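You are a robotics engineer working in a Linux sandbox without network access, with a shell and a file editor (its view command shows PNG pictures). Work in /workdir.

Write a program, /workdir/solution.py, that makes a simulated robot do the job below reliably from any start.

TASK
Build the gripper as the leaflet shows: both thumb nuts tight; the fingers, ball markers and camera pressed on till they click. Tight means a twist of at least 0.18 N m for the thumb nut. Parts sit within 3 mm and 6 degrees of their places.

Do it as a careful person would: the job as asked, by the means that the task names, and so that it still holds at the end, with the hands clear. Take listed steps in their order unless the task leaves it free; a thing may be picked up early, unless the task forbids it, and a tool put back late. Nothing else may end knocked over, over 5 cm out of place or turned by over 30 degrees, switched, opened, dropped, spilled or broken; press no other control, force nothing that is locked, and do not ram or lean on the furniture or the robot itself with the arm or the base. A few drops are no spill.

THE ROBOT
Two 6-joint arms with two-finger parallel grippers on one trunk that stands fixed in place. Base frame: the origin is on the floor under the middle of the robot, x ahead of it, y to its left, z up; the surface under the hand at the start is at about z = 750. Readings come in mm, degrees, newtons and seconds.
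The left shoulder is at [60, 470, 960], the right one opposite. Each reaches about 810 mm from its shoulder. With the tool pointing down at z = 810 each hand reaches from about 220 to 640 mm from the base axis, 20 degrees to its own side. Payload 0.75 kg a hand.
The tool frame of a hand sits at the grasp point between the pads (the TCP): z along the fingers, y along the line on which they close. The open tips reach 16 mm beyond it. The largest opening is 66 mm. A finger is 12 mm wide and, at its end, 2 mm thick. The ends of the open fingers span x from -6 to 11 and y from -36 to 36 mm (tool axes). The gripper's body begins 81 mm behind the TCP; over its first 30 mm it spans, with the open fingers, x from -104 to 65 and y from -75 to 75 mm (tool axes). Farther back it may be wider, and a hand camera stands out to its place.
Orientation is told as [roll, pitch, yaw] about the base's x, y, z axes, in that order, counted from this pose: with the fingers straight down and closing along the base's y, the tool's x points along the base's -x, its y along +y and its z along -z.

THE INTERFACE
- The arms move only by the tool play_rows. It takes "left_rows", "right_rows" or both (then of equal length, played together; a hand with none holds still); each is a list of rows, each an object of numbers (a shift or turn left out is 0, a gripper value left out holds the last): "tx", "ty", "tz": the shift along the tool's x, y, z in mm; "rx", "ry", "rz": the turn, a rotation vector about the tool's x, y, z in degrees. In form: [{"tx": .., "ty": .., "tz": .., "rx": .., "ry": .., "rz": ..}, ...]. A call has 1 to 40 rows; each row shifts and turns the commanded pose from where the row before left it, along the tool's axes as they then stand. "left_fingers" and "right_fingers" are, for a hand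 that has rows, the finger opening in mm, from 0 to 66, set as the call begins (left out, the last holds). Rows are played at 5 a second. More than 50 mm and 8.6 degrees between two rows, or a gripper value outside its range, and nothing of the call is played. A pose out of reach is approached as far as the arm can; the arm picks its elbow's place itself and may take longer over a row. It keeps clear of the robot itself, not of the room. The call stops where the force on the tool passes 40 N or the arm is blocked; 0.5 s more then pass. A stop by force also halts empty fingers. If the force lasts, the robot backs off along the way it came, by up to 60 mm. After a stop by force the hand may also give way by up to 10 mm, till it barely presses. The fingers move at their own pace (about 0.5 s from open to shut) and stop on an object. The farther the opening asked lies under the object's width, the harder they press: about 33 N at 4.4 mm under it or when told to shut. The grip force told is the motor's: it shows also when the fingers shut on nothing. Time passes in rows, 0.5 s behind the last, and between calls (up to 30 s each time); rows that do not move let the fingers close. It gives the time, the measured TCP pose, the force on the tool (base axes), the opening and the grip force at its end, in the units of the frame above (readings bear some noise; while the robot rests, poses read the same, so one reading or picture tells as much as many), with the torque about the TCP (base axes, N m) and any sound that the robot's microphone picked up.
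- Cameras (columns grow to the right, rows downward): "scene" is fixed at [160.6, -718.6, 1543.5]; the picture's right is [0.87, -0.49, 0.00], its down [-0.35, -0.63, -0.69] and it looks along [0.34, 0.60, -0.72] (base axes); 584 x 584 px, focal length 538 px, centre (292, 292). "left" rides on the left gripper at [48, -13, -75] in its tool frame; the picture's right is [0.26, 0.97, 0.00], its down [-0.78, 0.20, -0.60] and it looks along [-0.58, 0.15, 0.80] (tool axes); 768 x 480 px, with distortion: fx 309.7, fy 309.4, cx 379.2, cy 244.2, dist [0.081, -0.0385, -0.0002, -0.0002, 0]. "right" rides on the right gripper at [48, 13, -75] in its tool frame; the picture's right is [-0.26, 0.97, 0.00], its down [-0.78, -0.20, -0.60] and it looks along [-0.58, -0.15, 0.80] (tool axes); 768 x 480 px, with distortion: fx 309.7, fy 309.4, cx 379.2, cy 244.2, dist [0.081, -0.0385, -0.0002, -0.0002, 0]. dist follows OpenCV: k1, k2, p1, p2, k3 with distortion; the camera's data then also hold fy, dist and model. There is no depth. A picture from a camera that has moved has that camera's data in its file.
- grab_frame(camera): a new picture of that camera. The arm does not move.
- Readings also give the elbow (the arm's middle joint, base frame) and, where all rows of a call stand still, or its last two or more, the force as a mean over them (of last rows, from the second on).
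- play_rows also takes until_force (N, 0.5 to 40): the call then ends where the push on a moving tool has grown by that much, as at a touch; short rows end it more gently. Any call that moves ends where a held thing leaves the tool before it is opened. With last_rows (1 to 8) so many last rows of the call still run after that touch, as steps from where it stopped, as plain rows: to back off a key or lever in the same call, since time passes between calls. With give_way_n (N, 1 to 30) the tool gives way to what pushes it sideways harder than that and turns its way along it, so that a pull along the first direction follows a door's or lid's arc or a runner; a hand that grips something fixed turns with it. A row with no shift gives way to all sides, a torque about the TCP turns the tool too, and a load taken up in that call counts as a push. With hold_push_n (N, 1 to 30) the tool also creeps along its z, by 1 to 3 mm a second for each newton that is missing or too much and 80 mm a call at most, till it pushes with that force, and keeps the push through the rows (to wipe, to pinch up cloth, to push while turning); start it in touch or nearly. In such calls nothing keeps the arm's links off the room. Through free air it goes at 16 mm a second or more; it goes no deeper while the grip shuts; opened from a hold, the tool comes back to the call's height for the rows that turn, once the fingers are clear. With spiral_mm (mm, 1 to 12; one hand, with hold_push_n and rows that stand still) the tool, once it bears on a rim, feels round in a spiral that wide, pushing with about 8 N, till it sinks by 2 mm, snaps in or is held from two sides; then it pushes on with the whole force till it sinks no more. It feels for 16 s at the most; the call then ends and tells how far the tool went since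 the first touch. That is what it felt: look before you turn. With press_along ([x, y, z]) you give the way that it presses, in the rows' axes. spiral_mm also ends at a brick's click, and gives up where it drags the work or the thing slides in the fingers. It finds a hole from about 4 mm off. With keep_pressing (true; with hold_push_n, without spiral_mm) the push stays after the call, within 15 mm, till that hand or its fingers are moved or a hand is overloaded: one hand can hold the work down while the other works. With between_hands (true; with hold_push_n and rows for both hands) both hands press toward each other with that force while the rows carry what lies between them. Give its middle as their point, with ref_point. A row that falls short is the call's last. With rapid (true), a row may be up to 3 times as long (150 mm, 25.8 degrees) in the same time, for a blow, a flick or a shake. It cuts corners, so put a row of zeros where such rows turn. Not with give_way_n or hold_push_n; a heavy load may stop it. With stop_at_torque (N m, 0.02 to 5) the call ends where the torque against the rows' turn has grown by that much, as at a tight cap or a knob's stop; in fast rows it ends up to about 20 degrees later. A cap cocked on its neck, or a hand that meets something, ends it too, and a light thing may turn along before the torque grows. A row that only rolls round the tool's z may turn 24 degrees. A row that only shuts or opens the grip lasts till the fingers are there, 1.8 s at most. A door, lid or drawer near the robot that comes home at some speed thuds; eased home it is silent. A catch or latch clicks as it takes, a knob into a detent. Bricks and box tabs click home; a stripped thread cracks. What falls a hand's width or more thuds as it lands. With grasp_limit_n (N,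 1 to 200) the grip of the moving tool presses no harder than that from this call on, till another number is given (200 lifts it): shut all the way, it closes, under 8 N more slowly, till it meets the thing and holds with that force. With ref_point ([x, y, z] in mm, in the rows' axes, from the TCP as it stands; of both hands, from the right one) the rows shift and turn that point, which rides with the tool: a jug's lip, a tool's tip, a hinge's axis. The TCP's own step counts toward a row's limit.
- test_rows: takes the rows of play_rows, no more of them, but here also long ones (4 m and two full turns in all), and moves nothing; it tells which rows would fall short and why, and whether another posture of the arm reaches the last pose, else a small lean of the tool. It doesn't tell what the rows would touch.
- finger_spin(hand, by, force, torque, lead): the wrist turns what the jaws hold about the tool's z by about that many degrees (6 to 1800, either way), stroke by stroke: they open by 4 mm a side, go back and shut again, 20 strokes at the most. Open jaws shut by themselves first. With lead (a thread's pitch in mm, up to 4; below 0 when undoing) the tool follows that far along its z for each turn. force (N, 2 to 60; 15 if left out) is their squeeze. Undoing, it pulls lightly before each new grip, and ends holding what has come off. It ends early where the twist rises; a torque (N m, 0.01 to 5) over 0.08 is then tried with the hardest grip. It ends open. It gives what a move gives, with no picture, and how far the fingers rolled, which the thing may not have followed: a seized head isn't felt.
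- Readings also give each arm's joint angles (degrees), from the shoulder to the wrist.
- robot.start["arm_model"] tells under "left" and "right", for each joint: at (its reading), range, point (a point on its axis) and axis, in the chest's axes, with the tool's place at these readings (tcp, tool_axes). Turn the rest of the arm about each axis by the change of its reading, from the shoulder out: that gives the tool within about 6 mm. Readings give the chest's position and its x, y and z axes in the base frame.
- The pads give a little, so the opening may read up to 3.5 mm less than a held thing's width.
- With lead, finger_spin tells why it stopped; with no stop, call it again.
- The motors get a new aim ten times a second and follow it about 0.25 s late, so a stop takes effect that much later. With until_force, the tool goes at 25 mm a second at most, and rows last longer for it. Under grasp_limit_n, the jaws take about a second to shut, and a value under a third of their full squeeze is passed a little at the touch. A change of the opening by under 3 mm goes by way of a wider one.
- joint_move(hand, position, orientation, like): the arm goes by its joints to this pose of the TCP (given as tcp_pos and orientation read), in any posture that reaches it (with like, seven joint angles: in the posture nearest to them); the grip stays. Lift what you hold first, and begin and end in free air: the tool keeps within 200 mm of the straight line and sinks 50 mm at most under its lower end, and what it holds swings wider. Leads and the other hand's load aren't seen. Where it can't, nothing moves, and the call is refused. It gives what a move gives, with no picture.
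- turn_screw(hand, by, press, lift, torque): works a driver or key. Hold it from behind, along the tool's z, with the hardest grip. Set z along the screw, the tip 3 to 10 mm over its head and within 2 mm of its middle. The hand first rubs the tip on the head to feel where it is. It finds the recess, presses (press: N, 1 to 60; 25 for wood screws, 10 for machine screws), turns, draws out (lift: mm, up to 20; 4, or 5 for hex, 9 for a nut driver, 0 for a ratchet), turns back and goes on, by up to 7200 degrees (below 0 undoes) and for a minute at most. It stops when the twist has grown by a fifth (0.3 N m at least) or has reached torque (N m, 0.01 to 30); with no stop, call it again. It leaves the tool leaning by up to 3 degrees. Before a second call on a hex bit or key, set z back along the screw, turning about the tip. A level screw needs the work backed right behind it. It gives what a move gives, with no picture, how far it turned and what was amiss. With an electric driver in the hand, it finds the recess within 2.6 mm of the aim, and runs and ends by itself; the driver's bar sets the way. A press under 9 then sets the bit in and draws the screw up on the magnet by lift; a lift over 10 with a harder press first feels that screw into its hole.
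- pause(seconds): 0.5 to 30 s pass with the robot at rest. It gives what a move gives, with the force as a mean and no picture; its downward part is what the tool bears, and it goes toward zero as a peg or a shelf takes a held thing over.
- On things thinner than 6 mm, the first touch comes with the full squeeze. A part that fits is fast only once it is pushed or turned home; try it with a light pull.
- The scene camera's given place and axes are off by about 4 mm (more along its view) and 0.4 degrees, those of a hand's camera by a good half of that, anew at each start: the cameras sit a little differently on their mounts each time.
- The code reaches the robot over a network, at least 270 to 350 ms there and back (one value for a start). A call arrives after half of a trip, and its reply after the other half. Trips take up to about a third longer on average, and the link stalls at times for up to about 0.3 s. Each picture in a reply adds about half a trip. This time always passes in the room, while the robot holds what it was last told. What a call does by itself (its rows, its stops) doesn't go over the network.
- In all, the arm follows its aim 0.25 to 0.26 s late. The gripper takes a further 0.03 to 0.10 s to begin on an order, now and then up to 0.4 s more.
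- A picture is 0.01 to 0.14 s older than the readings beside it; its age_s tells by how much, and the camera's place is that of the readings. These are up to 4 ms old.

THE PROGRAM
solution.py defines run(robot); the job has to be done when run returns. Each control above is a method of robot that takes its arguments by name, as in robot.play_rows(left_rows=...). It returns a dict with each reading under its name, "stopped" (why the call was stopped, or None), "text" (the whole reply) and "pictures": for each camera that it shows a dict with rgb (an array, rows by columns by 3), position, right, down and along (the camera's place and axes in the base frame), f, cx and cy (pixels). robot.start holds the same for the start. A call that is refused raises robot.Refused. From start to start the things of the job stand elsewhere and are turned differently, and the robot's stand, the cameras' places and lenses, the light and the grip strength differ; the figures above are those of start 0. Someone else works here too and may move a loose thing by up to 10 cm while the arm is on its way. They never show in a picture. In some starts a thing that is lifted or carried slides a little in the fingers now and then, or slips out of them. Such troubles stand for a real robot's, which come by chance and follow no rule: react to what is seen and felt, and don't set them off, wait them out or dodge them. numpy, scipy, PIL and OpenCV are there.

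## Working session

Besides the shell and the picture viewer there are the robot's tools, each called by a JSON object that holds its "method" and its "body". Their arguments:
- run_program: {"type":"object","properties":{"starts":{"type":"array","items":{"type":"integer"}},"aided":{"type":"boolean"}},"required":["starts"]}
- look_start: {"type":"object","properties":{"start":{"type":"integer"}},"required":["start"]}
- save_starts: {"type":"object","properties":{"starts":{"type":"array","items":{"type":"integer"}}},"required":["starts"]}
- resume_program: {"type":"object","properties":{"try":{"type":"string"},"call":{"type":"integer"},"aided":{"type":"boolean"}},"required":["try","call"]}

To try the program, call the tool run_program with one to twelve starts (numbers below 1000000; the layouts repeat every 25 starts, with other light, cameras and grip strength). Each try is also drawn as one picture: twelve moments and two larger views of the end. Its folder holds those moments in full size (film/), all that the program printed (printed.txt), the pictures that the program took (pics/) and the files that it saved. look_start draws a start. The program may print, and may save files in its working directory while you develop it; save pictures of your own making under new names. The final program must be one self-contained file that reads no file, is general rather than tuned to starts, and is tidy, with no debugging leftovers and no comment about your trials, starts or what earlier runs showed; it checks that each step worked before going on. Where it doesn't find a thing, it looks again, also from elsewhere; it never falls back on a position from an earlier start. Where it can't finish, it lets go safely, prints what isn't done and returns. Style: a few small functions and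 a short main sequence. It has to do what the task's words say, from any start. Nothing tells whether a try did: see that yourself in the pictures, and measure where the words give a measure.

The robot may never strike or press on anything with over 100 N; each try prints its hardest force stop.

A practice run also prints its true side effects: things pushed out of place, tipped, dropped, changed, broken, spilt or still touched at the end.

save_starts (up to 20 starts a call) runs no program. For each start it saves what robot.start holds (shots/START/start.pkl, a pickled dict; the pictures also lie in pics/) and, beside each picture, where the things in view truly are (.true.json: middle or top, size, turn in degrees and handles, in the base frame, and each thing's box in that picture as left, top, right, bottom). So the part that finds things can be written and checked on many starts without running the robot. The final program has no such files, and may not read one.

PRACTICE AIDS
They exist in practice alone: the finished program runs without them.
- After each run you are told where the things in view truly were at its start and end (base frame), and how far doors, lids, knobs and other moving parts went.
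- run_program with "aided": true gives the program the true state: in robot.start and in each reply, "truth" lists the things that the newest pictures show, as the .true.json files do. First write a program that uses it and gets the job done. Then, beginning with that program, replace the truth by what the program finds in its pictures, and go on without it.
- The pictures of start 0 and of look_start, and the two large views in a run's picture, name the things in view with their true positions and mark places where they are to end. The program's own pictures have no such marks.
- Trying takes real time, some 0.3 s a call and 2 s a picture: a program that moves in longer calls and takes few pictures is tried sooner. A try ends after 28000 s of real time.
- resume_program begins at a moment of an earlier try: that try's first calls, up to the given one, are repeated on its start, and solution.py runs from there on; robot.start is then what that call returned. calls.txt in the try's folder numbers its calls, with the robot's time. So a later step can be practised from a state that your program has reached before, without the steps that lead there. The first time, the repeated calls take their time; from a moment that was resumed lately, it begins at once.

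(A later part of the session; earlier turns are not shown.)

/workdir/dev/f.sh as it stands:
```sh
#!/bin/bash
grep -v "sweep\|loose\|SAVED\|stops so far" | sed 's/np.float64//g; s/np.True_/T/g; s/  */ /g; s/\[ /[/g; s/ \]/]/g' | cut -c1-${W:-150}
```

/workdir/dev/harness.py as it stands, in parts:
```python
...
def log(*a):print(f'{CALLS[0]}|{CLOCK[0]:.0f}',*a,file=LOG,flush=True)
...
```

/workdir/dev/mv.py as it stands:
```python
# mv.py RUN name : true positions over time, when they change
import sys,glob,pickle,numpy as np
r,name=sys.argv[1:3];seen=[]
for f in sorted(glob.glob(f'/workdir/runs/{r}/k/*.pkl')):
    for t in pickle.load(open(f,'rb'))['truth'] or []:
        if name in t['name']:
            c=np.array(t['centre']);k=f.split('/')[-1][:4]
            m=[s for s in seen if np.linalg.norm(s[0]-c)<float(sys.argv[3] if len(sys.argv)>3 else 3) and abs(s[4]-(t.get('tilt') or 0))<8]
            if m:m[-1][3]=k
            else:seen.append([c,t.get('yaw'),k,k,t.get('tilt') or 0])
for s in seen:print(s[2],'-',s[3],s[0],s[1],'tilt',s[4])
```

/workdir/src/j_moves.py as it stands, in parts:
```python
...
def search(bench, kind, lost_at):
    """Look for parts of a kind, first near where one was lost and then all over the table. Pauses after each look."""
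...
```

```bash
cd /workdir; sed -n '/===== 7/,$p' runs/028_start321/log.txt | dev/f.sh | grep -v " load \| base " | head -130; python dev/mv.py 028_start321 nut 3
```

```text
402|959 ===== 7 thumb nut wall 1268
402|959 plans [((11.7), None, 'right', -40, 25, 45, [723.0, -263.0, 758.0], T), ((9.6), None, 'right', -20, 25, 45, [684.0, -318.0, 758.0], T)]
406|976 refit thumb nut [(0.83)] [2.01 1.36 -3.44 0.01 0.19 -0.62] True off 8
408|981 creep 1.19 [1.04 -0.96 0.97 0.13 0.22 0.41]
409|981 refit thumb nut [(0.83)] [0.34 0.13 -0.78 -0.01 0.21 -2.31] True off 8
411|985 at grasp [2.19 0.96 0.43 0.05 0.42 -0.15] gap 23.8 25
416|998 creep 3.41 [1.34 3. -0.37 -0.65 0.13 0.44]
417|1001 creep 0.29 [-0.51 0.14 -0.52 0.04 0.34 0.33]
418|1003 put [-1.13 0.23 -0.17 -0.43 0.1 0.18]
420|1007 plans [((15.7), None, 'right', -40, 25, 45, [723.0, -263.0, 758.0], T), ((1.9), 8, 'right', 0, 25, 45, [294.0, -245.0, 757.0], T)]
422|1014 refit thumb nut [(0.76)] [-0.72 -0.18 0.4 -0.06 0.08 0.33] True off 5
424|1019 creep 0.57 [-0.35 0.48 -0.12 -0.08 0.24 -0.35]
425|1019 refit thumb nut [(0.76)] [-0.25 0.39 -0.35 0.06 0.05 0.38] True off 5
427|1024 at grasp [-0.64 0.01 -0.31 0.08 -0.09 0.06] gap 23.8 25
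428|1026 > play_rows stopped in row 7 (right hand): the held thing left the tool; the commanded pose is now the measured one stopped in row 7 (right h
428|1026 TROUBLE thumb nut it slipped out of the jaws
433|1034 plans [((15.7), None, 'right', -40, 25, 45, [723.0, -263.0, 758.0], T), ((1.9), 8, 'right', 0, 25, 45, [305.0, -286.0, 756.0], T)]
435|1038 refit thumb nut [(0.73)] [1.33 0.32 -2.75 -0.01 0.07 0.01] True off 8
437|1043 creep 2.17 [0.45 2.12 -1.96 -0.16 -0.03 -0.39]
438|1046 creep 0.97 [0.86 -0.47 0.14 -0.07 -0.03 0.]
439|1046 refit thumb nut [(0.65)] [0.01 0.4 -0.32 0.01 0.06 0.07] True off 8
441|1050 at grasp [2.86 -0.23 1.01 -0.04 0.64 0.02] gap 24.1 25
445|1060 line 2.55 [-1.75 1.78 -11.63 -0.44 0.05 -0.81]
446|1063 creep 2.17 [1.72 1.22 2.28 -0.32 0. 0.01]
447|1066 creep 0.8 [-0.59 0.54 -0.04 -0.3 0.33 -0.08]
448|1066 line 0.52 [0.17 -0.58 -0.47 -0.29 0.17 -0.3]
450|1068 at [-0.41 -1.67 4.94 -0.26 0.26 0.37]
451|1074 bear 2.5 2.5 [-0.16 1.08 3.64 0.16 -0.34 0.17] [-4.1, -2.9, -3.0] False
452|1074 at [-0.16 1.29 3.91 -0.08 -0.41 0.35]
453|1078 stroke True 2124 [-1.83 -0.27 25.21] 24.1 [0.0, 0.08, 0.05]
454|1082 back [2.68 1.38 -3.25 -0.27 -0.89 0.]
455|1085 creep 0.14 [-0.15 -0.01 0.16 -0.16 0.05 0.34]
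456|1089 stroke True 1888 [0.53 1.47 21.47] 24.1 [0.02, -0.13, 0.08]
457|1093 back [-0.67 -0.39 1.46 -0.14 0.17 0.]
458|1098 stroke True 1606 [0.37 1.33 20.55] 24.4 [-0.07, -0.05, 0.1]
459|1102 back [-1.77 0.12 2.03 -0.23 -0.17 0.]
460|1104 creep 1.72 [1.47 -0.89 -0.13 0.47 0.21 -0.12]
461|1107 creep 0.09 [-0.03 -0.09 -0.62 -0.03 0.12 -0.2]
462|1111 stroke True 1322 [0.44 1.06 22.06] 23.8 [-0.01, -0.05, 0.1]
463|1115 back [-1.55 0.1 1.73 -0.24 -0.15 0.]
464|1120 stroke True 1038 [1.24 1.48 20.91] 24.4 [-0.04, -0.03, 0.07]
465|1124 back [-2.91 0.66 2.07 -0.54 -0.42 0.]
466|1126 creep 0.53 [-0.44 -0.3 0. 0.16 -0.14 0.09]
467|1131 stroke True 754 [0.43 1.05 21.56] 23.8 [0.07, -0.06, 0.06]
468|1135 back [-2.72 0.29 2.19 -0.44 -0.33 0.]
469|1137 creep 0.42 [-0.39 0.14 0.24 -0.24 -0.14 0.]
470|1142 stroke True 471 [0.67 1.42 20.96] 24.4 [-0.03, 0.01, 0.15]
471|1146 back [-1.68 -0.19 2.64 -0.23 0.03 0.]
472|1149 creep 0.57 [-0.29 -0.5 0.43 0.28 0.18 -0.61]
473|1152 stroke True 188 [-0.26 0.59 21.32] 24.1 [0.06, -0.18, 0.16]
474|1153 tighten 46 0.07 0.09 24.1 [298.18 -123.73 838.57]
475|1155 tighten 50 0.12 0.09 24.1 [298.69 -124.23 838.58]
476|1156 tighten 66 0.07 0.09 24.1 [298.91 -124.22 838.59]
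477|1157 tighten 70 0.11 0.09 24.1 [298.72 -124.44 838.41]
478|1159 tighten 86 0.07 0.09 24.1 [298.72 -124.44 838.41]
479|1160 tighten 90 0.13 0.09 24.1 [298.19 -124.44 838.19]
480|1161 tighten 106 0.09 0.09 24.1 [298.19 -124.45 838.09]
481|1162 tighten 110 0.16 0.09 24.1 [297.58 -123.95 837.69]
482|1164 tighten 126 0.11 0.09 24.1 [297.48 -123.95 837.58]
483|1165 tighten 130 0.12 0.09 24.1 [297.48 -124.05 837.59]
484|1166 tighten 134 0.11 0.09 24.1 [297.39 -124.06 837.59]
485|1167 tighten 138 0.09 0.09 24.1 [297.39 -123.96 837.59]
486|1169 tighten 142 0.07 0.09 24.1 [297.28 -123.75 837.18]
487|1173 back [-1.28 0.16 4.83 -0.33 0.05 0.]
488|1175 creep 1.26 [-0.99 0.79 1.5 -0.44 -0.06 -0.18]
489|1178 creep 1.09 [0.17 -1.08 -0.04 0.47 0.14 0.1]
490|1180 stroke True -112 [-0.51 0.08 21.81] 23.8 [-0.05, 0.14, 0.13]
491|1181 tighten -136 0.05 0.09 23.8 [297.58 -122.94 839.25]
492|1182 tighten -132 0.09 0.09 23.8 [297.68 -123.25 838.96]
493|1183 tighten -116 0.09 0.09 23.8 [297.87 -123.14 838.75]
494|1185 tighten -100 0.16 0.09 23.8 [297.88 -123.55 838.57]
495|1186 tighten -84 0.05 0.09 23.8 [297.98 -123.55 838.57]
496|1187 tighten -80 0.13 0.09 23.8 [297.66 -123.55 838.35]
497|1188 tighten -64 0.11 0.09 23.8 [297.66 -123.45 838.35]
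498|1190 tighten -60 0.11 0.09 23.8 [297.67 -123.45 838.36]
499|1191 tighten -56 0.13 0.09 23.8 [297.66 -123.55 838.26]
500|1192 tighten -52 0.06 0.09 23.8 [297.57 -123.55 838.27]
501|1193 tighten -48 0.04 0.09 23.8 [297.36 -123.85 837.96]
502|1195 tighten -32 0.12 0.09 23.8 [297.24 -123.75 837.85]
503|1196 tighten -16 0.07 0.09 23.8 [297.35 -123.64 837.85]
504|1197 tighten -12 0.07 0.09 23.8 [297.06 -124.05 837.57]
505|1198 tighten 4 0.04 0.09 23.8 [297.16 -123.96 837.47]
506|1200 tighten 20 0.09 0.09 23.8 [297.26 -123.76 837.37]
507|1201 tighten 36 0.05 0.09 23.8 [297.47 -123.65 837.38]
508|1202 tighten 52 0.15 0.09 23.8 [297.59 -123.85 837.49]
509|1203 tighten 68 0.05 0.09 23.8 [297.68 -123.84 837.48]
510|1205 tighten 72 0.13 0.09 23.8 [297.58 -123.75 837.48]
511|1206 tighten 88 0.12 0.09 23.8 [297.58 -123.75 837.49]
512|1207 tighten 92 0.09 0.09 23.8 [297.47 -123.75 837.48]
513|1208 tighten 96 0.03 0.09 23.8 [297.47 -123.66 837.38]
514|1210 tighten 112 0.11 0.09 23.8 [297.27 -123.56 837.38]
515|1211 tighten 128 0.11 0.09 23.8 [297.28 -123.56 837.38]
516|1212 tighten 132 0.09 0.09 23.8 [297.26 -123.56 837.37]
517|1213 tighten 136 0.06 0.09 23.8 [297.44 -123.15 837.05]
518|1217 back [-2.19 1.17 4.58 -0.53 -0.34 0.]
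519|1220 creep 0.85 [-0.76 -0.39 -0.25 -0.14 -0.14 0.01]
520|1222 stroke True -405 [0.28 -0.19 22.07] 24.4 [-0.08, 0.12, 0.1]
521|1223 tighten -136 0.11 0.09 24.4 [297.23 -123.16 839.59]
522|1224 tighten -132 0.1 0.09 24.4 [297.31 -122.84 839.47]
523|1225 tighten -128 0.12 0.09 24.4 [297.13 -123.16 838.9]
524|1227 tighten -112 0.08 0.09 24.4 [297.12 -123.06 838.79]
525|1228 tighten -108 -0.0 0.09 24.4 [297.2 -122.74 838.47]
526|1229 tighten -92 0.04 0.09 24.4 [297.01 -123.35 838.48]
527|1230 tighten -76 0.09 0.09 24.4 [297.1 -123.35 838.28]
528|1232 tighten -60 0.03 0.09 24.4 [297.21 -123.25 838.19]
529|1233 tighten -44 0.06 0.09 24.4 [297.3 -123.35 837.98]
530|1234 tighten -28 0.13 0.09 24.4 [297.41 -123.14 837.69]
531|1236 tighten -12 0.14 0.09 24.4 [297.41 -123.05 837.69]
532|1237 tighten -8 0.13 0.09 24.4 [297.39 -123.04 837.57]
533|1238 tighten -4 0.09 0.09 24.4 [297.38 -123.04 837.56]
534|1239 tighten 0 0.08 0.09 24.4 [297.5 -123.24 837.48]
535|1240 tighten 16 0.01 0.09 24.4 [297.49 -123.35 837.29]
536|1242 tighten 32 0.14 0.09 24.4 [297.6 -123.15 837.29]
537|1243 tighten 48 0.08 0.09 24.4 [297.58 -123.15 837.28]
538|1244 tighten 52 0.11 0.09 24.4 [297.61 -123.55 837.2]
539|1246 tighten 68 0.03 0.09 24.4 [297.61 -123.56 837.21]
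540|1247 tighten 72 -0.01 0.09 24.4 [297.6 -123.96 837.]
541|1248 tighten 88 0.11 0.09 24.4 [297.6 -123.96 836.91]
542|1249 tighten 104 0.05 0.09 24.4 [297.58 -123.96 836.89]
543|1251 tighten 108 0.06 0.09 24.4 [297.59 -124.05 836.8]
544|1252 tighten 124 0.03 0.09 24.4 [297.48 -124.05 836.69]
545|1253 tighten 140 0.12 0.09 24.4 [297.18 -123.85 836.69]
546|1254 tighten 156 0.09 0.09 24.4 [297.17 -123.75 836.68]
547|1259 back [-3.46 1.33 4.74 -0.74 -0.64 0.]
548|1261 creep 1.0 [0.01 1. 1.26 -0.14 -0.25 0.2]
549|1264 creep 1.9 [0.67 -1.78 -0.46 0.27 0.44 -0.33]
550|1266 creep 0.8 [0.61 -0.53 0. 0.06 0.24 -0.22]
551|1268 stroke True -706 [0.18 0.13 21.02] 24.4 [-0.04, 0.09, 0.13]
552|1269 tighten -136 0.09 0.09 24.4 [297.37 -123.65 838.46]
553|1270 tighten -132 0.09 0.09 24.4 [297.36 -123.85 838.16]
0007 - 0888 [ 731. -255.  757.] 20.0 tilt 0
0007 - 0409 [ 692. -312.  757.] -27.0 tilt 0
0413 - 0413 [ 689. -311.  794.] -28.0 tilt 1
0415 - 0415 [ 300. -239.  783.] -102.0 tilt 2
0422 - 0425 [ 297. -242.  757.] -102.0 tilt 0
0433 - 0439 [ 312. -281.  757.] 143.0 tilt 180
0443 - 0443 [ 312. -281.  805.] 143.0 tilt 180
0445 - 0445 [ 299. -120.  851.] -99.0 tilt 179
0448 - 0448 [ 301. -119.  841.] -99.0 tilt 180
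0450 - 0452 [ 299. -118.  834.] -99.0 tilt 179
0607 - 0888 [ 300. -120.  827.] 100.0 tilt 180
```

```bash
cd /workdir; cat > tmp/t.py <<'E'
import re,glob
for f in sorted(glob.glob('runs/02[468]_start*/log.txt')):
    L=[l.replace('np.float64','') for l in open(f)]
    for i,l in enumerate(L):
        m=re.search(r' stroke (\w+) 2124 \[(.*?)\]',l)
        if m:
            v=[float(x) for x in m.group(2).split()]
            at=[x for x in L[max(0,i-4):i] if ' at [' in x][-1];a=[float(x) for x in re.search(r'\[(.*?)\]',at).group(1).split()]
            rest=L[i+1:i+140];out='?';n=0
            for x in rest:
                n+=' stroke ' in x
                if 'TROUBLE' in x:out='TROUBLE';break
                if 'SAVED' in x:out='ok';break
            nxt=[x for x in rest if ' stroke ' in x][:1]
            gap=re.search(r'\] ([\d.]+) \[',nxt[0]).group(1) if nxt else ''
            if out!='ok' or v[2]>27.3 or (v[0]**2+v[1]**2)**.5>3 or n!=7 and n!=6:print(f[5:17],'at',[round(x,1) for x in a[:3]],'end',[round(x,1) for x in v],'gap2',gap,n,out)
            else:print('   (%.1f %.1f|%.1f %.1f)'%((a[0]**2+a[1]**2)**.5,a[2],(v[0]**2+v[1]**2)**.5,v[2]),end='')
E
python tmp/t.py; for r in 308 310 315; do echo; echo == $r; python dev/mv.py 028_start$r nut 4 | grep -v "tilt [0-3]$"; grep -B7 "TROUBLE thumb" runs/028_start$r/log.txt | dev/f.sh | grep -v " base \| load "; done
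```

```text
   (0.9 6.2|1.1 25.4)026_start201 at [0.6, 0.5, 6.5] end [0.1, -1.0, 24.1] gap2 24.1 2 TROUBLE
026_start203 at [0.3, 0.3, 7.8] end [-0.9, -0.1, 28.8] gap2 24.5 7 ok
026_start203 at [-0.1, 0.3, 6.0] end [-1.4, -1.5, 27.5] gap2 24.0 6 TROUBLE
   (1.0 6.0|1.3 26.1)026_start205 at [-0.3, -0.0, 6.0] end [-1.7, -1.2, 26.7] gap2 24.4 8 ok
   (0.6 6.1|0.5 26.5)026_start206 at [-0.9, -0.8, 7.1] end [-1.3, 4.9, 28.4] gap2 0.0 1 TROUBLE
026_start206 at [-1.2, 0.1, 7.0] end [-0.4, 0.0, 28.0] gap2 24.4 7 ok
026_start207 at [-0.4, 0.1, 7.4] end [-0.8, -0.2, 27.5] gap2 23.8 7 ok
026_start207 at [0.0, -0.5, 5.8] end [-2.5, -0.4, 28.0] gap2 24.4 7 ok
026_start211 at [0.5, 0.6, 6.9] end [0.3, 0.1, 27.9] gap2 24.4 7 ok
026_start211 at [0.3, 0.4, 6.5] end [1.4, 1.8, 27.8] gap2 24.4 8 ok
   (0.7 7.5|2.1 26.4)026_start212 at [-0.4, 0.9, 7.2] end [-1.9, -0.9, 31.4] gap2 24.5 7 ok
   (1.1 6.8|2.1 25.4)026_start214 at [-0.6, -0.3, 5.9] end [-2.0, -2.4, 26.5] gap2 23.8 7 ok
026_start216 at [0.6, 1.0, 6.8] end [-1.2, -0.7, 28.1] gap2 23.7 7 ok
026_start216 at [0.2, -1.1, 7.4] end [-0.9, -0.1, 26.7] gap2 24.3 8 TROUBLE
   (0.6 5.7|1.9 24.5)   (1.3 6.5|1.9 24.6)028_start300 at [-0.3, 1.3, 6.8] end [-3.8, -2.4, 25.2] gap2 24.2 7 ok
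   (1.0 6.1|2.8 25.8)   (1.4 6.9|1.7 25.5)   (1.1 6.8|1.5 27.0)028_start308 at [-0.3, 0.4, 7.1] end [0.4, 0.7, 28.1] gap2 24.4 7 ok
028_start308 at [-0.7, -0.0, 5.9] end [-1.7, -2.1, 26.1] gap2 23.9 8 TROUBLE
028_start309 at [0.3, 0.1, 7.1] end [0.3, 0.8, 30.2] gap2 24.3 7 ok
028_start309 at [-0.1, 0.8, 6.7] end [-0.8, 0.9, 27.7] gap2 23.9 7 ok
028_start310 at [0.7, 0.6, 7.2] end [1.1, -0.1, 27.3] gap2 24.6 8 TROUBLE
028_start310 at [0.2, 0.3, 6.8] end [1.2, -0.6, 26.7] gap2 24.0 8 ok
028_start313 at [-0.1, -0.9, 8.6] end [-3.6, 0.4, 29.4] gap2 5.0 1 TROUBLE
028_start315 at [-0.2, -0.1, 7.4] end [0.6, -0.4, 28.6] gap2 23.8 7 ok
028_start315 at [-0.2, 1.4, 7.0] end [0.6, 1.7, 27.7] gap2 24.4 7 ok
   (1.0 7.0|1.9 26.8)028_start317 at [-0.3, 0.6, 6.9] end [-3.8, -3.1, 23.9] gap2 24.1 7 ok
028_start319 at [-0.1, 0.2, 7.1] end [0.4, 0.6, 30.0] gap2 24.1 7 ok
028_start319 at [-0.3, 0.2, 6.5] end [-2.9, -2.4, 24.3] gap2 23.8 7 ok
   (1.2 6.9|1.1 26.7)   (0.6 5.9|2.0 25.6)028_start321 at [-0.2, 1.3, 3.9] end [-1.8, -0.3, 25.2] gap2 24.1 11 ?

== 308
338|790 ===== 7 thumb nut wall 1082
338|790 plans [((9.0), None, 'right', -10, 25, 45, [591.0, -161.0, 757.0], T), ((1.9), 7, 'right', 0, 25, 45, [397.0, -311.0, 758.0], T)]
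341|804 refit thumb nut [(0.77)] [3.69 0.8 -1.52 0. 0.05 0.] True off 6
343|809 creep 1.08 [-0.53 0.99 -0.54 0.35 -0.18 -0.48]
344|809 refit thumb nut [(0.74)] [0.46 0.45 -0.7 -0.08 0.14 0.49] True off 5
347|815 at grasp [-0.03 0.26 -5.45 -0.06 -0.07 0.41] gap 23.4 25
348|817 TROUBLE thumb nut it slipped out of the jaws
--
500|1182 tighten -89 0.15 0.12 24.7 [300.76 29.89 833.41]
501|1183 tighten -85 0.14 0.12 24.4 [301.46 29.78 833.41]
502|1184 tighten -81 0.06 0.12 24.2 [302.25 29.47 833.5]
503|1185 tighten -77 0.24 0.12 23.9 [303.33 28.76 833.51]
504|1187 tighten -61 0.24 0.12 23.9 [303.43 28.56 833.51]
505|1188 tighten -57 0.3 0.12 23.9 [303.52 28.36 833.52]
508|1192 TROUBLE thumb nut it does not get tight
--
520|1222 stroke True -640 [0.41 3.84 21.73] 23.9 [0.01, -0.1, 0.19]
521|1223 tighten 80 0.14 0.12 23.9 [306.67 30.07 839.43]
522|1225 tighten 84 0.2 0.12 23.9 [306.76 30.07 838.93]
523|1226 tighten 88 0.01 0.12 23.7 [307.46 30.15 838.75]
524|1227 tighten 92 0.0 0.12 22.4 [310.95 30.3 838.59]
525|1229 tighten 108 0.34 0.12 19.5 [313.71 28.69 838.8]
528|1233 TROUBLE thumb nut it does not get tight

== 310
394|973 tighten -133 0.19 0.13 23.4 [291.01 -101.68 838.32]
395|974 tighten -117 0.08 0.13 23.1 [291.88 -102.26 838.44]
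396|976 tighten -113 0.16 0.13 22.8 [292.16 -103.68 838.05]
397|977 tighten -97 0.09 0.13 21.6 [292.6 -104.98 838.02]
398|978 tighten -93 0.07 0.13 0.0 [297.11 -111.85 834.82]
401|982 TROUBLE thumb nut it does not get tight

== 315
0449 - 0449 [ 319. -240.  782.] 93.0 tilt 4
355|847 height 8.4
359|853 seat cover 0.81 [0.23 0.09 -0.34 0.28 0.17 0.13] TRUE [0. 0. 0.] yaw 1 tilt 0
359|853 ===== 7 thumb nut wall 1199
359|853 plans [((9.5), None, 'right', -20, 25, 45, [649.0, -206.0, 761.0], T), ((9.3), None, 'right', -20, 25, 45, [608.0, -136.0, 761.0], T)]
363|870 refit thumb nut [(0.0), (0.8)] [57.61 10.8 -3.67 -0.01 0.1 0.12] True off 0
363|870 TROUBLE thumb nut it lies otherwise than it seemed
--
452|1098 put [0.15 -0.53 -0.01 -0.09 0.13 0.14]
454|1102 plans [((2.0), 8, 'right', 0, 25, 45, [320.0, -245.0, 757.0], T)]
457|1106 refit thumb nut [(0.77)] [-0.02 -0.13 0.93 0. 0.02 -0.05] True off 4
459|1112 creep 1.19 [0.69 -0.93 -0.32 0.2 0.1 -0.07]
460|1112 refit thumb nut [(0.77)] [-0.05 0.03 -0.57 0.1 -0.07 0.22] True off 4
462|1116 at grasp [1.24 1.34 -0.96 -0.09 0.02 -0.31] gap 23.8 25
463|1118 > play_rows stopped in row 7 (right hand): the held thing left the tool; the commanded pose is now the measured one stopped in row 7 (right h
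463|1118 TROUBLE thumb nut it slipped out of the jaws
```

```bash
cd /workdir; sed -n '/===== 5/,$p' runs/028_start318/log.txt | dev/f.sh | head -48; python dev/mv.py 028_start318 deck 3 | head; sed -n '/===== 11/,$p' runs/028_start320/log.txt | dev/f.sh | grep "plans\|refit\|TROUBLE\|=====" | head -16
```

```text
254|627 ===== 5 rack wall 867
254|627 plans [((10.4), 4, 'right', -30, 11.5, 31.5, [707.0, -361.0, 770.0], T), ((9.4), None, 'right', -30, 11.5, 31.5, [707.0, -361.0, 770.0], T)]
256|634 refit rack [(0.74)] [-1.7 1.01 -3.11 -0.02 0.11 -0.04] True off 7
258|639 creep 2.38 [3.41 0. 1.21 -0.05 0.33 0.35]
259|642 creep 0.34 [0.63 -0.18 0.54 -0.19 0.24 0.11]
260|642 refit rack [(0.62)] [-2.47 0.17 -2.85 -0.29 -0.61 -0.11] True off 10
261|645 creep 0.64 [0.55 -0.19 -0.26 0.1 0.03 -0.04]
263|649 at grasp [0.51 0.15 0.3 0.1 0.13 -0.26] gap 10.9 11.5
265|652 load rack [0.61, 0.61] [0.26 -0.33 -2.52 0.14 -2.07 0.28] gap 10.9
267|660 load rack [0.63] [0. 0.04 -0.36 -0.14 -0.55 -0.12] gap 10.9
268|664 creep 4.18 [0.29 -3.98 -1.46 0.39 0.49 -0.91]
269|666 creep 1.69 [0.58 -1.39 -0.84 0.14 0.23 -0.19]
270|668 put [-1.4 -0.5 -1.9 -0.13 0.2 0.04]
272|672 plans [((1.7), 4, 'right', 0, 11.5, 31.5, [319.0, -245.0, 771.0], T)]
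275|676 refit rack [(0.55)] [1.05 0.07 -2.76 0.32 0.32 -0.53] True off 3
277|681 creep 0.78 [-0.45 0.6 -0.99 -0.08 -0.13 0.21]
278|681 refit rack [(0.51), (0.45)] [-0.34 0.63 -4.95 0.45 -0.47 -0.22] True off 7
280|687 at grasp [1.47 0.05 -0.09 -0.15 -0.16 0.46] gap 9.8 11.5
282|690 load rack [0.49, 0.56] [1.18 -0.03 -6.13 0.84 -3.87 -0.36] gap 9.8
284|695 load rack [0.71] [0.19 0.05 -0.33 -0.04 0.06 0.04] gap 9.8
284|695 base right 0.61 [0.12 -0.61 1.29 -0.35 -0.47 0.95] 13.5
284|695 line 3.64 [3.55 -1.77 -9.9 0.44 -0.13 1.65]
285|698 creep 3.05 [2.49 -1.05 3.25 -0.18 0.35 0.54]
286|701 creep 1.25 [-0.7 -0.81 -1.5 0.13 -0.15 0.04]
287|701 load rack [0.67] [-0.05 0.04 -0.17 -0.04 -0. -0.12] gap 9.8
287|701 base right 0.57 [-0.17 -0.22 0.54 -0.35 -0.36 -0.01] 5.8
287|701 line 1.24 [-0.56 -0.75 -2.01 0.17 -0.15 -0.11]
288|704 creep 1.09 [0.57 0.34 2.62 -0.11 0.45 0.1]
289|707 creep 1.52 [-0.86 -0.74 -2.25 0.34 -0.38 0.17]
290|707 load rack [0.68] [0.02 0.04 -0.27 0.06 -0.04 -0.03] gap 9.8
290|707 base right 0.59 [-0.07 -0.03 0.48 -0.3 -0.38 -0.02] 5.2
290|707 line 1.4 [-0.65 -0.67 -2.48 0.42 -0.51 0.13]
291|710 creep 0.76 [-0.48 0.58 0.22 -0.03 0.03 -0.15]
292|710 load rack [0.72] [0.03 0.05 0.09 0.03 -0.17 0.] gap 9.8
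292|710 base right 0.58 [-0.22 -0.27 -0.09 -0.29 -0.21 -0.01] 2.6
292|710 line 0.57 [-0.34 0.44 -0.13 0.05 -0.05 -0.14]
293|713 peck [0.15 0.4 7.4 0.15 -0.23 0.17] [2.3, 1.5, 5.9] False
294|713 load rack [0.72] [0.01 0.02 -0.1 -0.01 -0.12 -0.09] gap 9.8
294|713 base right 0.5 [0.29 -0.21 -0.65 0.12 0.03 -0.39] 2.0
294|713 base right 0.5 [0.33 -0.23 -0.59 0.11 0.04 -0.43] 1.7
294|713 at [-0.61 0.88 7.86 -0.2 -0.32 0.68]
295|719 bear 2.5 2.5 [0.09 -0.51 8.1 -0.12 -0.1 0.31] [-6.4, -12.4, 2.6] False
296|719 load rack [0.72] [0.03 0.02 -0.06 0.01 -0. -0.15] gap 9.8
296|719 base right 0.57 [0.09 0.31 -0.51 -0.22 0.13 0.22] 2.3
296|719 at [0.02 -1.08 8.31 0.19 -0.2 0.23]
297|725 bear 2.5 4 [0.4 -1.44 8.03 -0.11 -0.32 0.4] [-6.2, -11.2, 5.3] False
298|725 load rack [0.72] [0.01 -0.01 -0.05 -0.08 -0. 0.] gap 9.8
298|725 base right 0.52 [0.2 -0.26 -0.46 0.2 0.01 -0.17] 1.6
0007 - 0183 [629. 306. 774.] -77.0 tilt 8
0188 - 0188 [625. 308. 813.] -77.0 tilt 8
0190 - 0190 [289. -41. 851.] -90.0 tilt 0
0193 - 0193 [290. -40. 840.] -90.0 tilt 0
0195 - 0195 [289. -40. 829.] -90.0 tilt 0
0197 - 0326 [290. -40. 806.] -90.0 tilt 1
0330 - 0330 [287. -36. 869.] -90.0 tilt 0
0335 - 0442 [ 216. -539. 1060.] -178.0 tilt 4
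0338 - 0445 [ 254. -121.  912.] -86.0 tilt 13
0380 - 0380 [255. -54. 892.] -128.0 tilt 14
573|1403 ===== 11 ball marker wall 2026
573|1403 plans [((2.2), 12, 'right', -10, 16, 36, [401.0, -119.0, 776.0], T)]
576|1412 refit ball marker [(0.78)] [2.42 -1.45 -0.9 -0.05 -0.17 0.44] True off 9
579|1417 refit ball marker [(0.78)] [-0.39 0.16 -1.55 -0.05 -0.09 0.23] True off 9
592|1447 ===== 12 ball marker wall 2090
594|1452 refit ball marker [(0.71)] [1.15 -1.78 -2.07 0.08 -0.12 -0.06] True off 10
594|1452 plans []
594|1452 TROUBLE ball marker there is no way to take it
596|1456 refit ball marker [(0.72)] [0.05 0.05 -1.53 0.02 -0.07 -0.15] True off 11
596|1456 plans []
596|1456 TROUBLE ball marker there is no way to take it
598|1461 refit ball marker [(0.71)] [0.19 0.18 -0.5 0.06 0.03 -0.08] True off 11
598|1461 plans []
598|1461 TROUBLE ball marker there is no way to take it
600|1465 refit ball marker [(0.71)] [0.14 0.12 -0.79 -0.02 -0.07 -0.11] True off 12
600|1465 plans []
```

```bash
cd /workdir && wc -l src/*.py && cat src/j_moves.py
```

```text
    86 src/a_geom.py
   136 src/b_shape.py
   189 src/c_parts.py
   148 src/d_see.py
   228 src/e_find.py
   185 src/f_arm.py
    91 src/g_hand.py
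   195 src/h_plan.py
   274 src/i_bench.py
   276 src/j_moves.py
   315 src/k_build.py
    44 src/l_main.py
  2167 total


# ---------------------------------------------------------------- fine moves


def miss(arm, goal, points):
    """How far these points (tool axes) lie beside where the goal would have them, at the most."""
    return np.linalg.norm((apply(arm.pose, points) - apply(goal, points))[:, :2], axis=1).max()


def creep(arm, goal, way, points, tolerance, tries=3):
    """Stop exactly at a pose, with every joint ready to go on in the direction `way`.

    Joints with friction can't make small corrections, so each try backs off and comes again with a better command.
    """
    q = joints_for(arm.side, goal)
    ahead = joints_for(arm.side, shift(*6 * np.array(way)) @ goal) - q
    sense = np.where(ahead < 0, -1, 1)
    back = sense * np.maximum(np.abs(ahead), 0.55)
    for k in range(tries):
        end = q - arm.errors[:6] + arm.sag + FRICTION * sense
        if not arm.play([end - back - 2 * FRICTION * sense] * 2 + [end - back * part for part in np.linspace(0.8, 0, 6)]):
            return
        off = gap_between(arm.pose, goal)[0]
        arm.sag = np.clip(arm.sag + (q - arm.q) * (0.85 if off > 2.2 else 0.5), SAG - 3, SAG + 3)
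        log("   creep", round(miss(arm, goal, points), 2), twist(inv(goal) @ arm.pose))  #LOG
        if miss(arm, goal, points) < tolerance * (1 + 0.25 * k) and off < 2.5:
            return


def retreat(arm, opening):
    """Open the jaws and draw the hand back along its fingers."""
    arm.let_go(opening)
    arm.slide(arm.pose @ shift(z=-APPROACH), 9)


# ---------------------------------------------------------------- searching


def refit(bench, shot, thing):
    """Mend a thing's pose from a close shot. False if it is not there any more."""
    kind, others = thing.kind, hiding(bench.things(thing)[1:], [thing.middle])
    known = [other for other in bench.loose if other.sure and other is not thing]
    fits = [fit_thing(shot, kind, thing.pose, others)]
    if fits[0].score < (0.55 if thing.sure and thing.upright else 0.7):
        level = max(TABLE, lowest(balls_of(thing)) - kind.wobble[0] - 4)
        fits += [fit for fit in detect(shot, kind, spots_near(thing.middle, 25, 25, level), True, 2, others)
                 if possible(bench, fit) and not any(overlap(fit, other) for other in known)][:1]
        fits += [fit_thing(shot, kind, fit.pose, others, 20) for fit in fits if kind.long]
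    best = max(fits, key=lambda fit: fit.score + 0.04 * (fit is fits[0]) + 0.04 * fit.upright)
    agreed = max(np.divide(best.off(thing.pose), (9, 15))) < 1
    log("  refit", kind.name, [round(fit.score, 2) for fit in fits], twist(inv(thing.pose) @ best.pose), best.upright, error_of(best))  #LOG
    keep(shot, "refit", [(best.shape, best.pose)])  #LOG
    if best.score < (0.42 if thing.sure and agreed else 0.54) or not possible(bench, best):
        bench.loose.remove(thing)
        return False
    thing.looks = (thing.looks + 1) * agreed
    thing.sure = best.sure or agreed and (thing.sure or best.upright or thing.looks > 1)
    thing.pose, thing.score = best.pose, max(best.score, 0.56)
    bench.loose = [other for other in bench.loose if other is thing or other.kind is not kind or not overlap(thing, other)]
    return True


def inspect(bench, kind, least):
    """Take closer looks at doubtful parts of this kind, likeliest first. Pauses after each part."""
    for thing in sorted(bench.loose, key=lambda thing: -thing.score):
        if thing.kind is kind and not thing.sure and thing.score > least and thing in bench.loose:
            arm = nearer_arm(bench, thing.middle)
            for swing in (0, 70, -70):
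                shot = look(bench, arm, thing.middle, 160 + kind.shape.size / 3, 0.6, swing) or look(bench, arm, thing.middle, 240, 0.6, swing)
                if shot and (not refit(bench, shot, thing) or thing.sure):
                    break
            else:
                bench.loose.remove(thing)
            yield


def search_assembly(bench, kind):
    """Look from several sides for a part that has dropped onto the assembly or into its place. Pauses after each look."""
    levels, misses = (10, 21 if bench.open_steps(DECK) else 59 if bench.open_steps(COVER) else 66), 0
    for swing, arm in itertools.product((-50, 50), bench.arms.values()):
        shot = look(bench, arm, apply(bench.gauge.base, (0, 0, 40)), 220, 0.5, swing)
        base = shot and measure_base(bench, arm, shot)
        if shot and (base is not None or kind.long):  # a long part may hide the base
            base = bench.gauge.base if base is None else base
            others = hiding(bench.assembly(), [base[:3, 3]])
            fits = [fit_thing(shot, kind, base @ bench.place_of(step) @ shift(z=share * step.depth), others, 20 if kind.long else 1)
                    for step in bench.open_steps(kind) for share in (0, 0.5, 1)]
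            bench.loose += [fit for fit in fits if fit.score > 0.5 and possible(bench, fit)]
            notice(bench, shot, [kind], apply(base, list(itertools.product(range(-80, 81, 40), (-40, 0, 40), levels))), True)
            keep(shot, "assembly", [(t.shape, t.pose) for t in bench.loose if t.kind is kind])  #LOG
        elif shot and (misses := misses + 1) == 2:
            find_base(bench)
        yield


def search(bench, kind, lost_at):
    """Look for parts of a kind, first near where one was lost and then all over the table. Pauses after each look."""
    middle = bench.gauge.base[:3, 3] if lost_at is None else lost_at
    cells = sorted(table_cells(bench), key=lambda cell: norm(cell - middle))
    near = [cell for cell in cells if lost_at is not None and norm((cell - middle)[:2]) < 150]
    rounds = [sweep(bench, [kind], area, distance, True, swing)
              for area, distance, swing in ((near, 240, 0), (near, 220, 80), (cells, 290, 30), (cells, 250, -40))]
    rounds.insert(0 if lost_at is not None and norm((lost_at - bench.gauge.base[:3, 3])[:2]) < 110 else 3, search_assembly(bench, kind))
    for looks in rounds:
        for _ in looks:
            yield
            yield from inspect(bench, kind, 0.52)
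        yield from inspect(bench, kind, 0.45)


def locate(bench, kind):
    """The loose parts of this kind, after a search if some are missing."""
    for _ in itertools.chain([None], search(bench, kind, bench.lost_at)):
        found = [thing for thing in bench.likeliest(kind) if thing.sure]
        if len(found) == len(bench.open_steps(kind)):
            break
    bench.lost_at = None
    if not found:
        raise Trouble("it was not found")
    return found


# ---------------------------------------------------------------- taking and putting down


def measure_load(arm, shot, lying=None, others=()):
    """Mend the pose of the part in the hand from a shot. False if it is not seen there.

    A part that was just taken is less well known, and may still be turned as it was `lying` (tool axes).
    """
    load, pad, fits = arm.load, arm.pose @ shift(*PAD), []
    guesses = [(load.pose, (0.7, 0.4, 0.7, 0.6, 1.2, 0.6) if lying is None else (2, 1, 1.5, 1.2, 3, 1.5), 2), (load.pose, (5, 1, 5, 2, 12, 3), 14)]
    if lying is not None and abs(rotvec(lying @ inv(load.pose))[0]) > 6:
        guesses.append((lying, (3, 2, 3, 5, 4, 2), 8))
    for guess, spread, tries in guesses:
        pose, match, _ = best_fit(shot, [(load.shape, shift(*-PAD) @ guess)], belief(pad, *spread), others, tries, (12, 7, 4, 2))
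        fits.append((match, pose @ shift(*-PAD) @ guess))
        if fits[0][0] > 0.62:
            break
    match, pose = max(fits, key=lambda fit: fit[0] + 0.06 * (fit is fits[0]))
    log("  load", load.kind.name, [round(fit[0], 2) for fit in fits], twist(inv(pad) @ pose @ inv(load.pose) @ shift(*PAD)), "gap", arm.gap)  #LOG
    keep(shot, "load", [(load.shape, pose)])  #LOG
    if match > 0.35:
        load.pose = inv(arm.pose) @ pose
    return match > 0.35


def check_load(arm, lying=None):
    """Take a shot that shows the part in the hand, and mend its pose."""
    for _ in range(2):
        shot = take_shot(arm)
        if measure_load(arm, shot, lying):
            return shot
        arm.slide(shift(z=12) @ arm.pose, 4)
    raise Trouble("it does not lie in the jaws as it should")


def check_place(bench, arm, thing):
    """Look from above a grasp whether the thing is still there, and mend its pose."""
    before, shot = thing.pose, take_shot(arm)
    if thing.kind is BASE:
        thing.pose = base_in(bench, arm, shot)
    elif not refit(bench, shot, thing):
        bench.lost_at = thing.middle
        raise Trouble("it is not where it was")
    if norm(thing.middle - apply(before, thing.shape.middle)) > 10 or gap_between(before, thing.pose)[1] > 12:
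        raise Trouble("it lies otherwise than it seemed")


def base_in(bench, arm, shot):
    pose = measure_base(bench, arm, shot)
    bench.base_lost = pose is None
    if bench.base_lost:
        raise Trouble("the base is not where it was")
    return pose


def grip(bench, plan):
    """Close the hand on the plan's thing."""
    arm, thing, grasp = bench.arms[plan.side], plan.thing, plan.grasp
    hold = inv(thing.pose) @ plan.tool
    above = shift(z=-min(APPROACH - 15, 24 - apply(inv(hold), corners_of(thing.shape))[:, 2].min()))
    go(bench, arm, plan.tool @ shift(z=-APPROACH), grasp.opening)
    check_place(bench, arm, thing)
    arm.slide(thing.pose @ hold @ above @ shift(z=-6), 12)
    creep(arm, thing.pose @ hold @ above, plan.tool[:3, 2], [PAD], 1.3)
    check_place(bench, arm, thing)
    tool = thing.pose @ hold
    if miss(arm, tool @ above, [PAD]) > 2:
        creep(arm, tool @ above, tool[:3, 2], [PAD], 1.3, 2)
    arm.slide(tool, 4)
    if (inv(tool) @ arm.pose)[2, 3] < -3:
        arm.slide(tool @ shift(z=-1), 1)
    slip = twist(inv(tool) @ arm.pose)
    arm.set_fingers(0)
    log("  at grasp", slip, "gap", arm.gap, grasp.width)  #LOG
    if not -5 < arm.gap - grasp.width < 2.5:
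        thing.missed.append(plan.tool)
        retreat(arm, grasp.opening)
        raise Trouble("the grasp missed")
    arm.load, arm.origin = Thing(thing.kind, shift(-slip[0], 0, -slip[2]) @ inv(grasp.tool)), thing.pose
    bench.loose = [other for other in bench.loose if other is not thing]


def pick(bench, plan):
    """Take the plan's thing and lift it."""
    arm = bench.arms[plan.side]
    grip(bench, plan)
    lying = inv(arm.pose) @ arm.origin
    arm.slide(raised(arm.side, arm.pose, 45), 7)
    check_load(arm, lying)


def put_down(bench, arm, goal):
    """Set the held part down at this pose, or turned a little if the arm needs that, and let go."""
    load, arm.origin, middle = arm.load, None, apply(goal, arm.load.shape.middle)
    turned = {yaw: shift(*middle) @ turn(z=yaw) @ shift(*-middle) @ goal for yaw in (0, -15, 15, -35, 35)}
    goal = turned[min(turned, key=lambda yaw: strain(arm.side, turned[yaw] @ inv(load.pose)) + abs(yaw) / 5)]
    go(bench, arm, raised(arm.side, goal @ inv(load.pose), 25))
    measure_load(arm, take_shot(arm))
    tool = goal @ inv(load.pose)
    creep(arm, shift(z=14) @ tool, (0, 0, -1), [PAD], 3, 2)
    arm.slide(shift(z=-2) @ tool, 2.5)
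    log("  put", twist(inv(goal) @ arm.pose @ load.pose))  #LOG
    bench.loose.append(Thing(load.kind, shift(*(arm.pose @ load.pose - goal)[:2, 3]) @ goal, 0.8))
    retreat(arm, min(66, arm.gap + 14))


def free_spots(bench, thing, sides):
    """Poses (cost, pose) for a part on the front strip or the middle of the table, in easy reach of one of these arms."""
    things, carrier, spots, goals = bench.things(thing), nearer_arm(bench, thing.middle).side, [], []
    for x, y in itertools.product(range(270, 490, 25), range(-560, 561, 35)):
        spot = np.array([x, y, TABLE])
        if x < 330 or abs(y) < 150:
            spans = {side: norm((spot - shoulder(side))[:2]) for side in SIDES}
            excess = max(0, min(abs(spans[side] - 400) for side in sides) - 60) / 50, max(0, spans[carrier] - 560) / 70
            gap = clearance(np.array([[*spot, thing.shape.size / 2 + 35]]), things)
            spots.append((crowding(gap + 30, 60) + norm(excess) ** 2 + norm(spot - thing.middle) / 500, spot))
    for cost, spot in sorted(spots, key=lambda item: item[0])[:4]:
        goals += [(cost, shift(*spot) @ turn(z=yaw)) for yaw in range(0, 360, 30)]
        inward = heading(shoulder(carrier) - spot)
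        goals += [(cost + 9, shift(*spot) @ turn(z=inward + aside - heading(rest[:3, 2])) @ rest)
                  for rest in rest_poses(thing.kind, True) if abs(rest[2, 2]) < 0.1 and not thing.upright for aside in (-75, 75)]
    return goals


def free_hands(bench):
    """After trouble: put a part that is still held back where it was taken, and let go."""
    for arm in bench.arms.values():
        if arm.load is not None and arm.origin is not None:
            arm.slide(raised(arm.side, arm.pose, 35), 6)
            put_down(bench, arm, arm.origin)
        elif arm.load is not None:
            bench.lost_at, bench.base_lost = apply(arm.pose, PAD), bench.base_lost or arm.load.kind is BASE
            retreat(arm, min(66, arm.gap + 14))


def bring_base_near(bench, attempt):
    """Slide the base to where both arms can work on it from above. True once it is there."""
    base = Thing(BASE, bench.gauge.base)
    path = plan_slide(base.pose, bench.things(base), attempt)
    plan = path and plan_carry(base, [(0, path[-1])], bench.things(base), 30, 40, path[::2])
    log("base plan", plan and (plan.side, plan.grasp.pitch, plan.grasp.width, round(plan.cost, 1), twist(plan.goal)))  #LOG
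    if plan:
        arm = bench.arms[plan.side]
        grip(bench, plan)
        arm.origin = None
        try:
            arm.follow([joints_for(arm.side, shift(z=1) @ pose @ inv(arm.load.pose)) for pose in path])
        finally:
            bench.gauge.base = arm.pose @ arm.load.pose
            bench.gauge.base[2, 3] = base.pose[2, 3]
        retreat(arm, plan.grasp.opening)
        bench.base_lost = not confirm_base(bench, arm, bench.gauge.base)
    return not path
```

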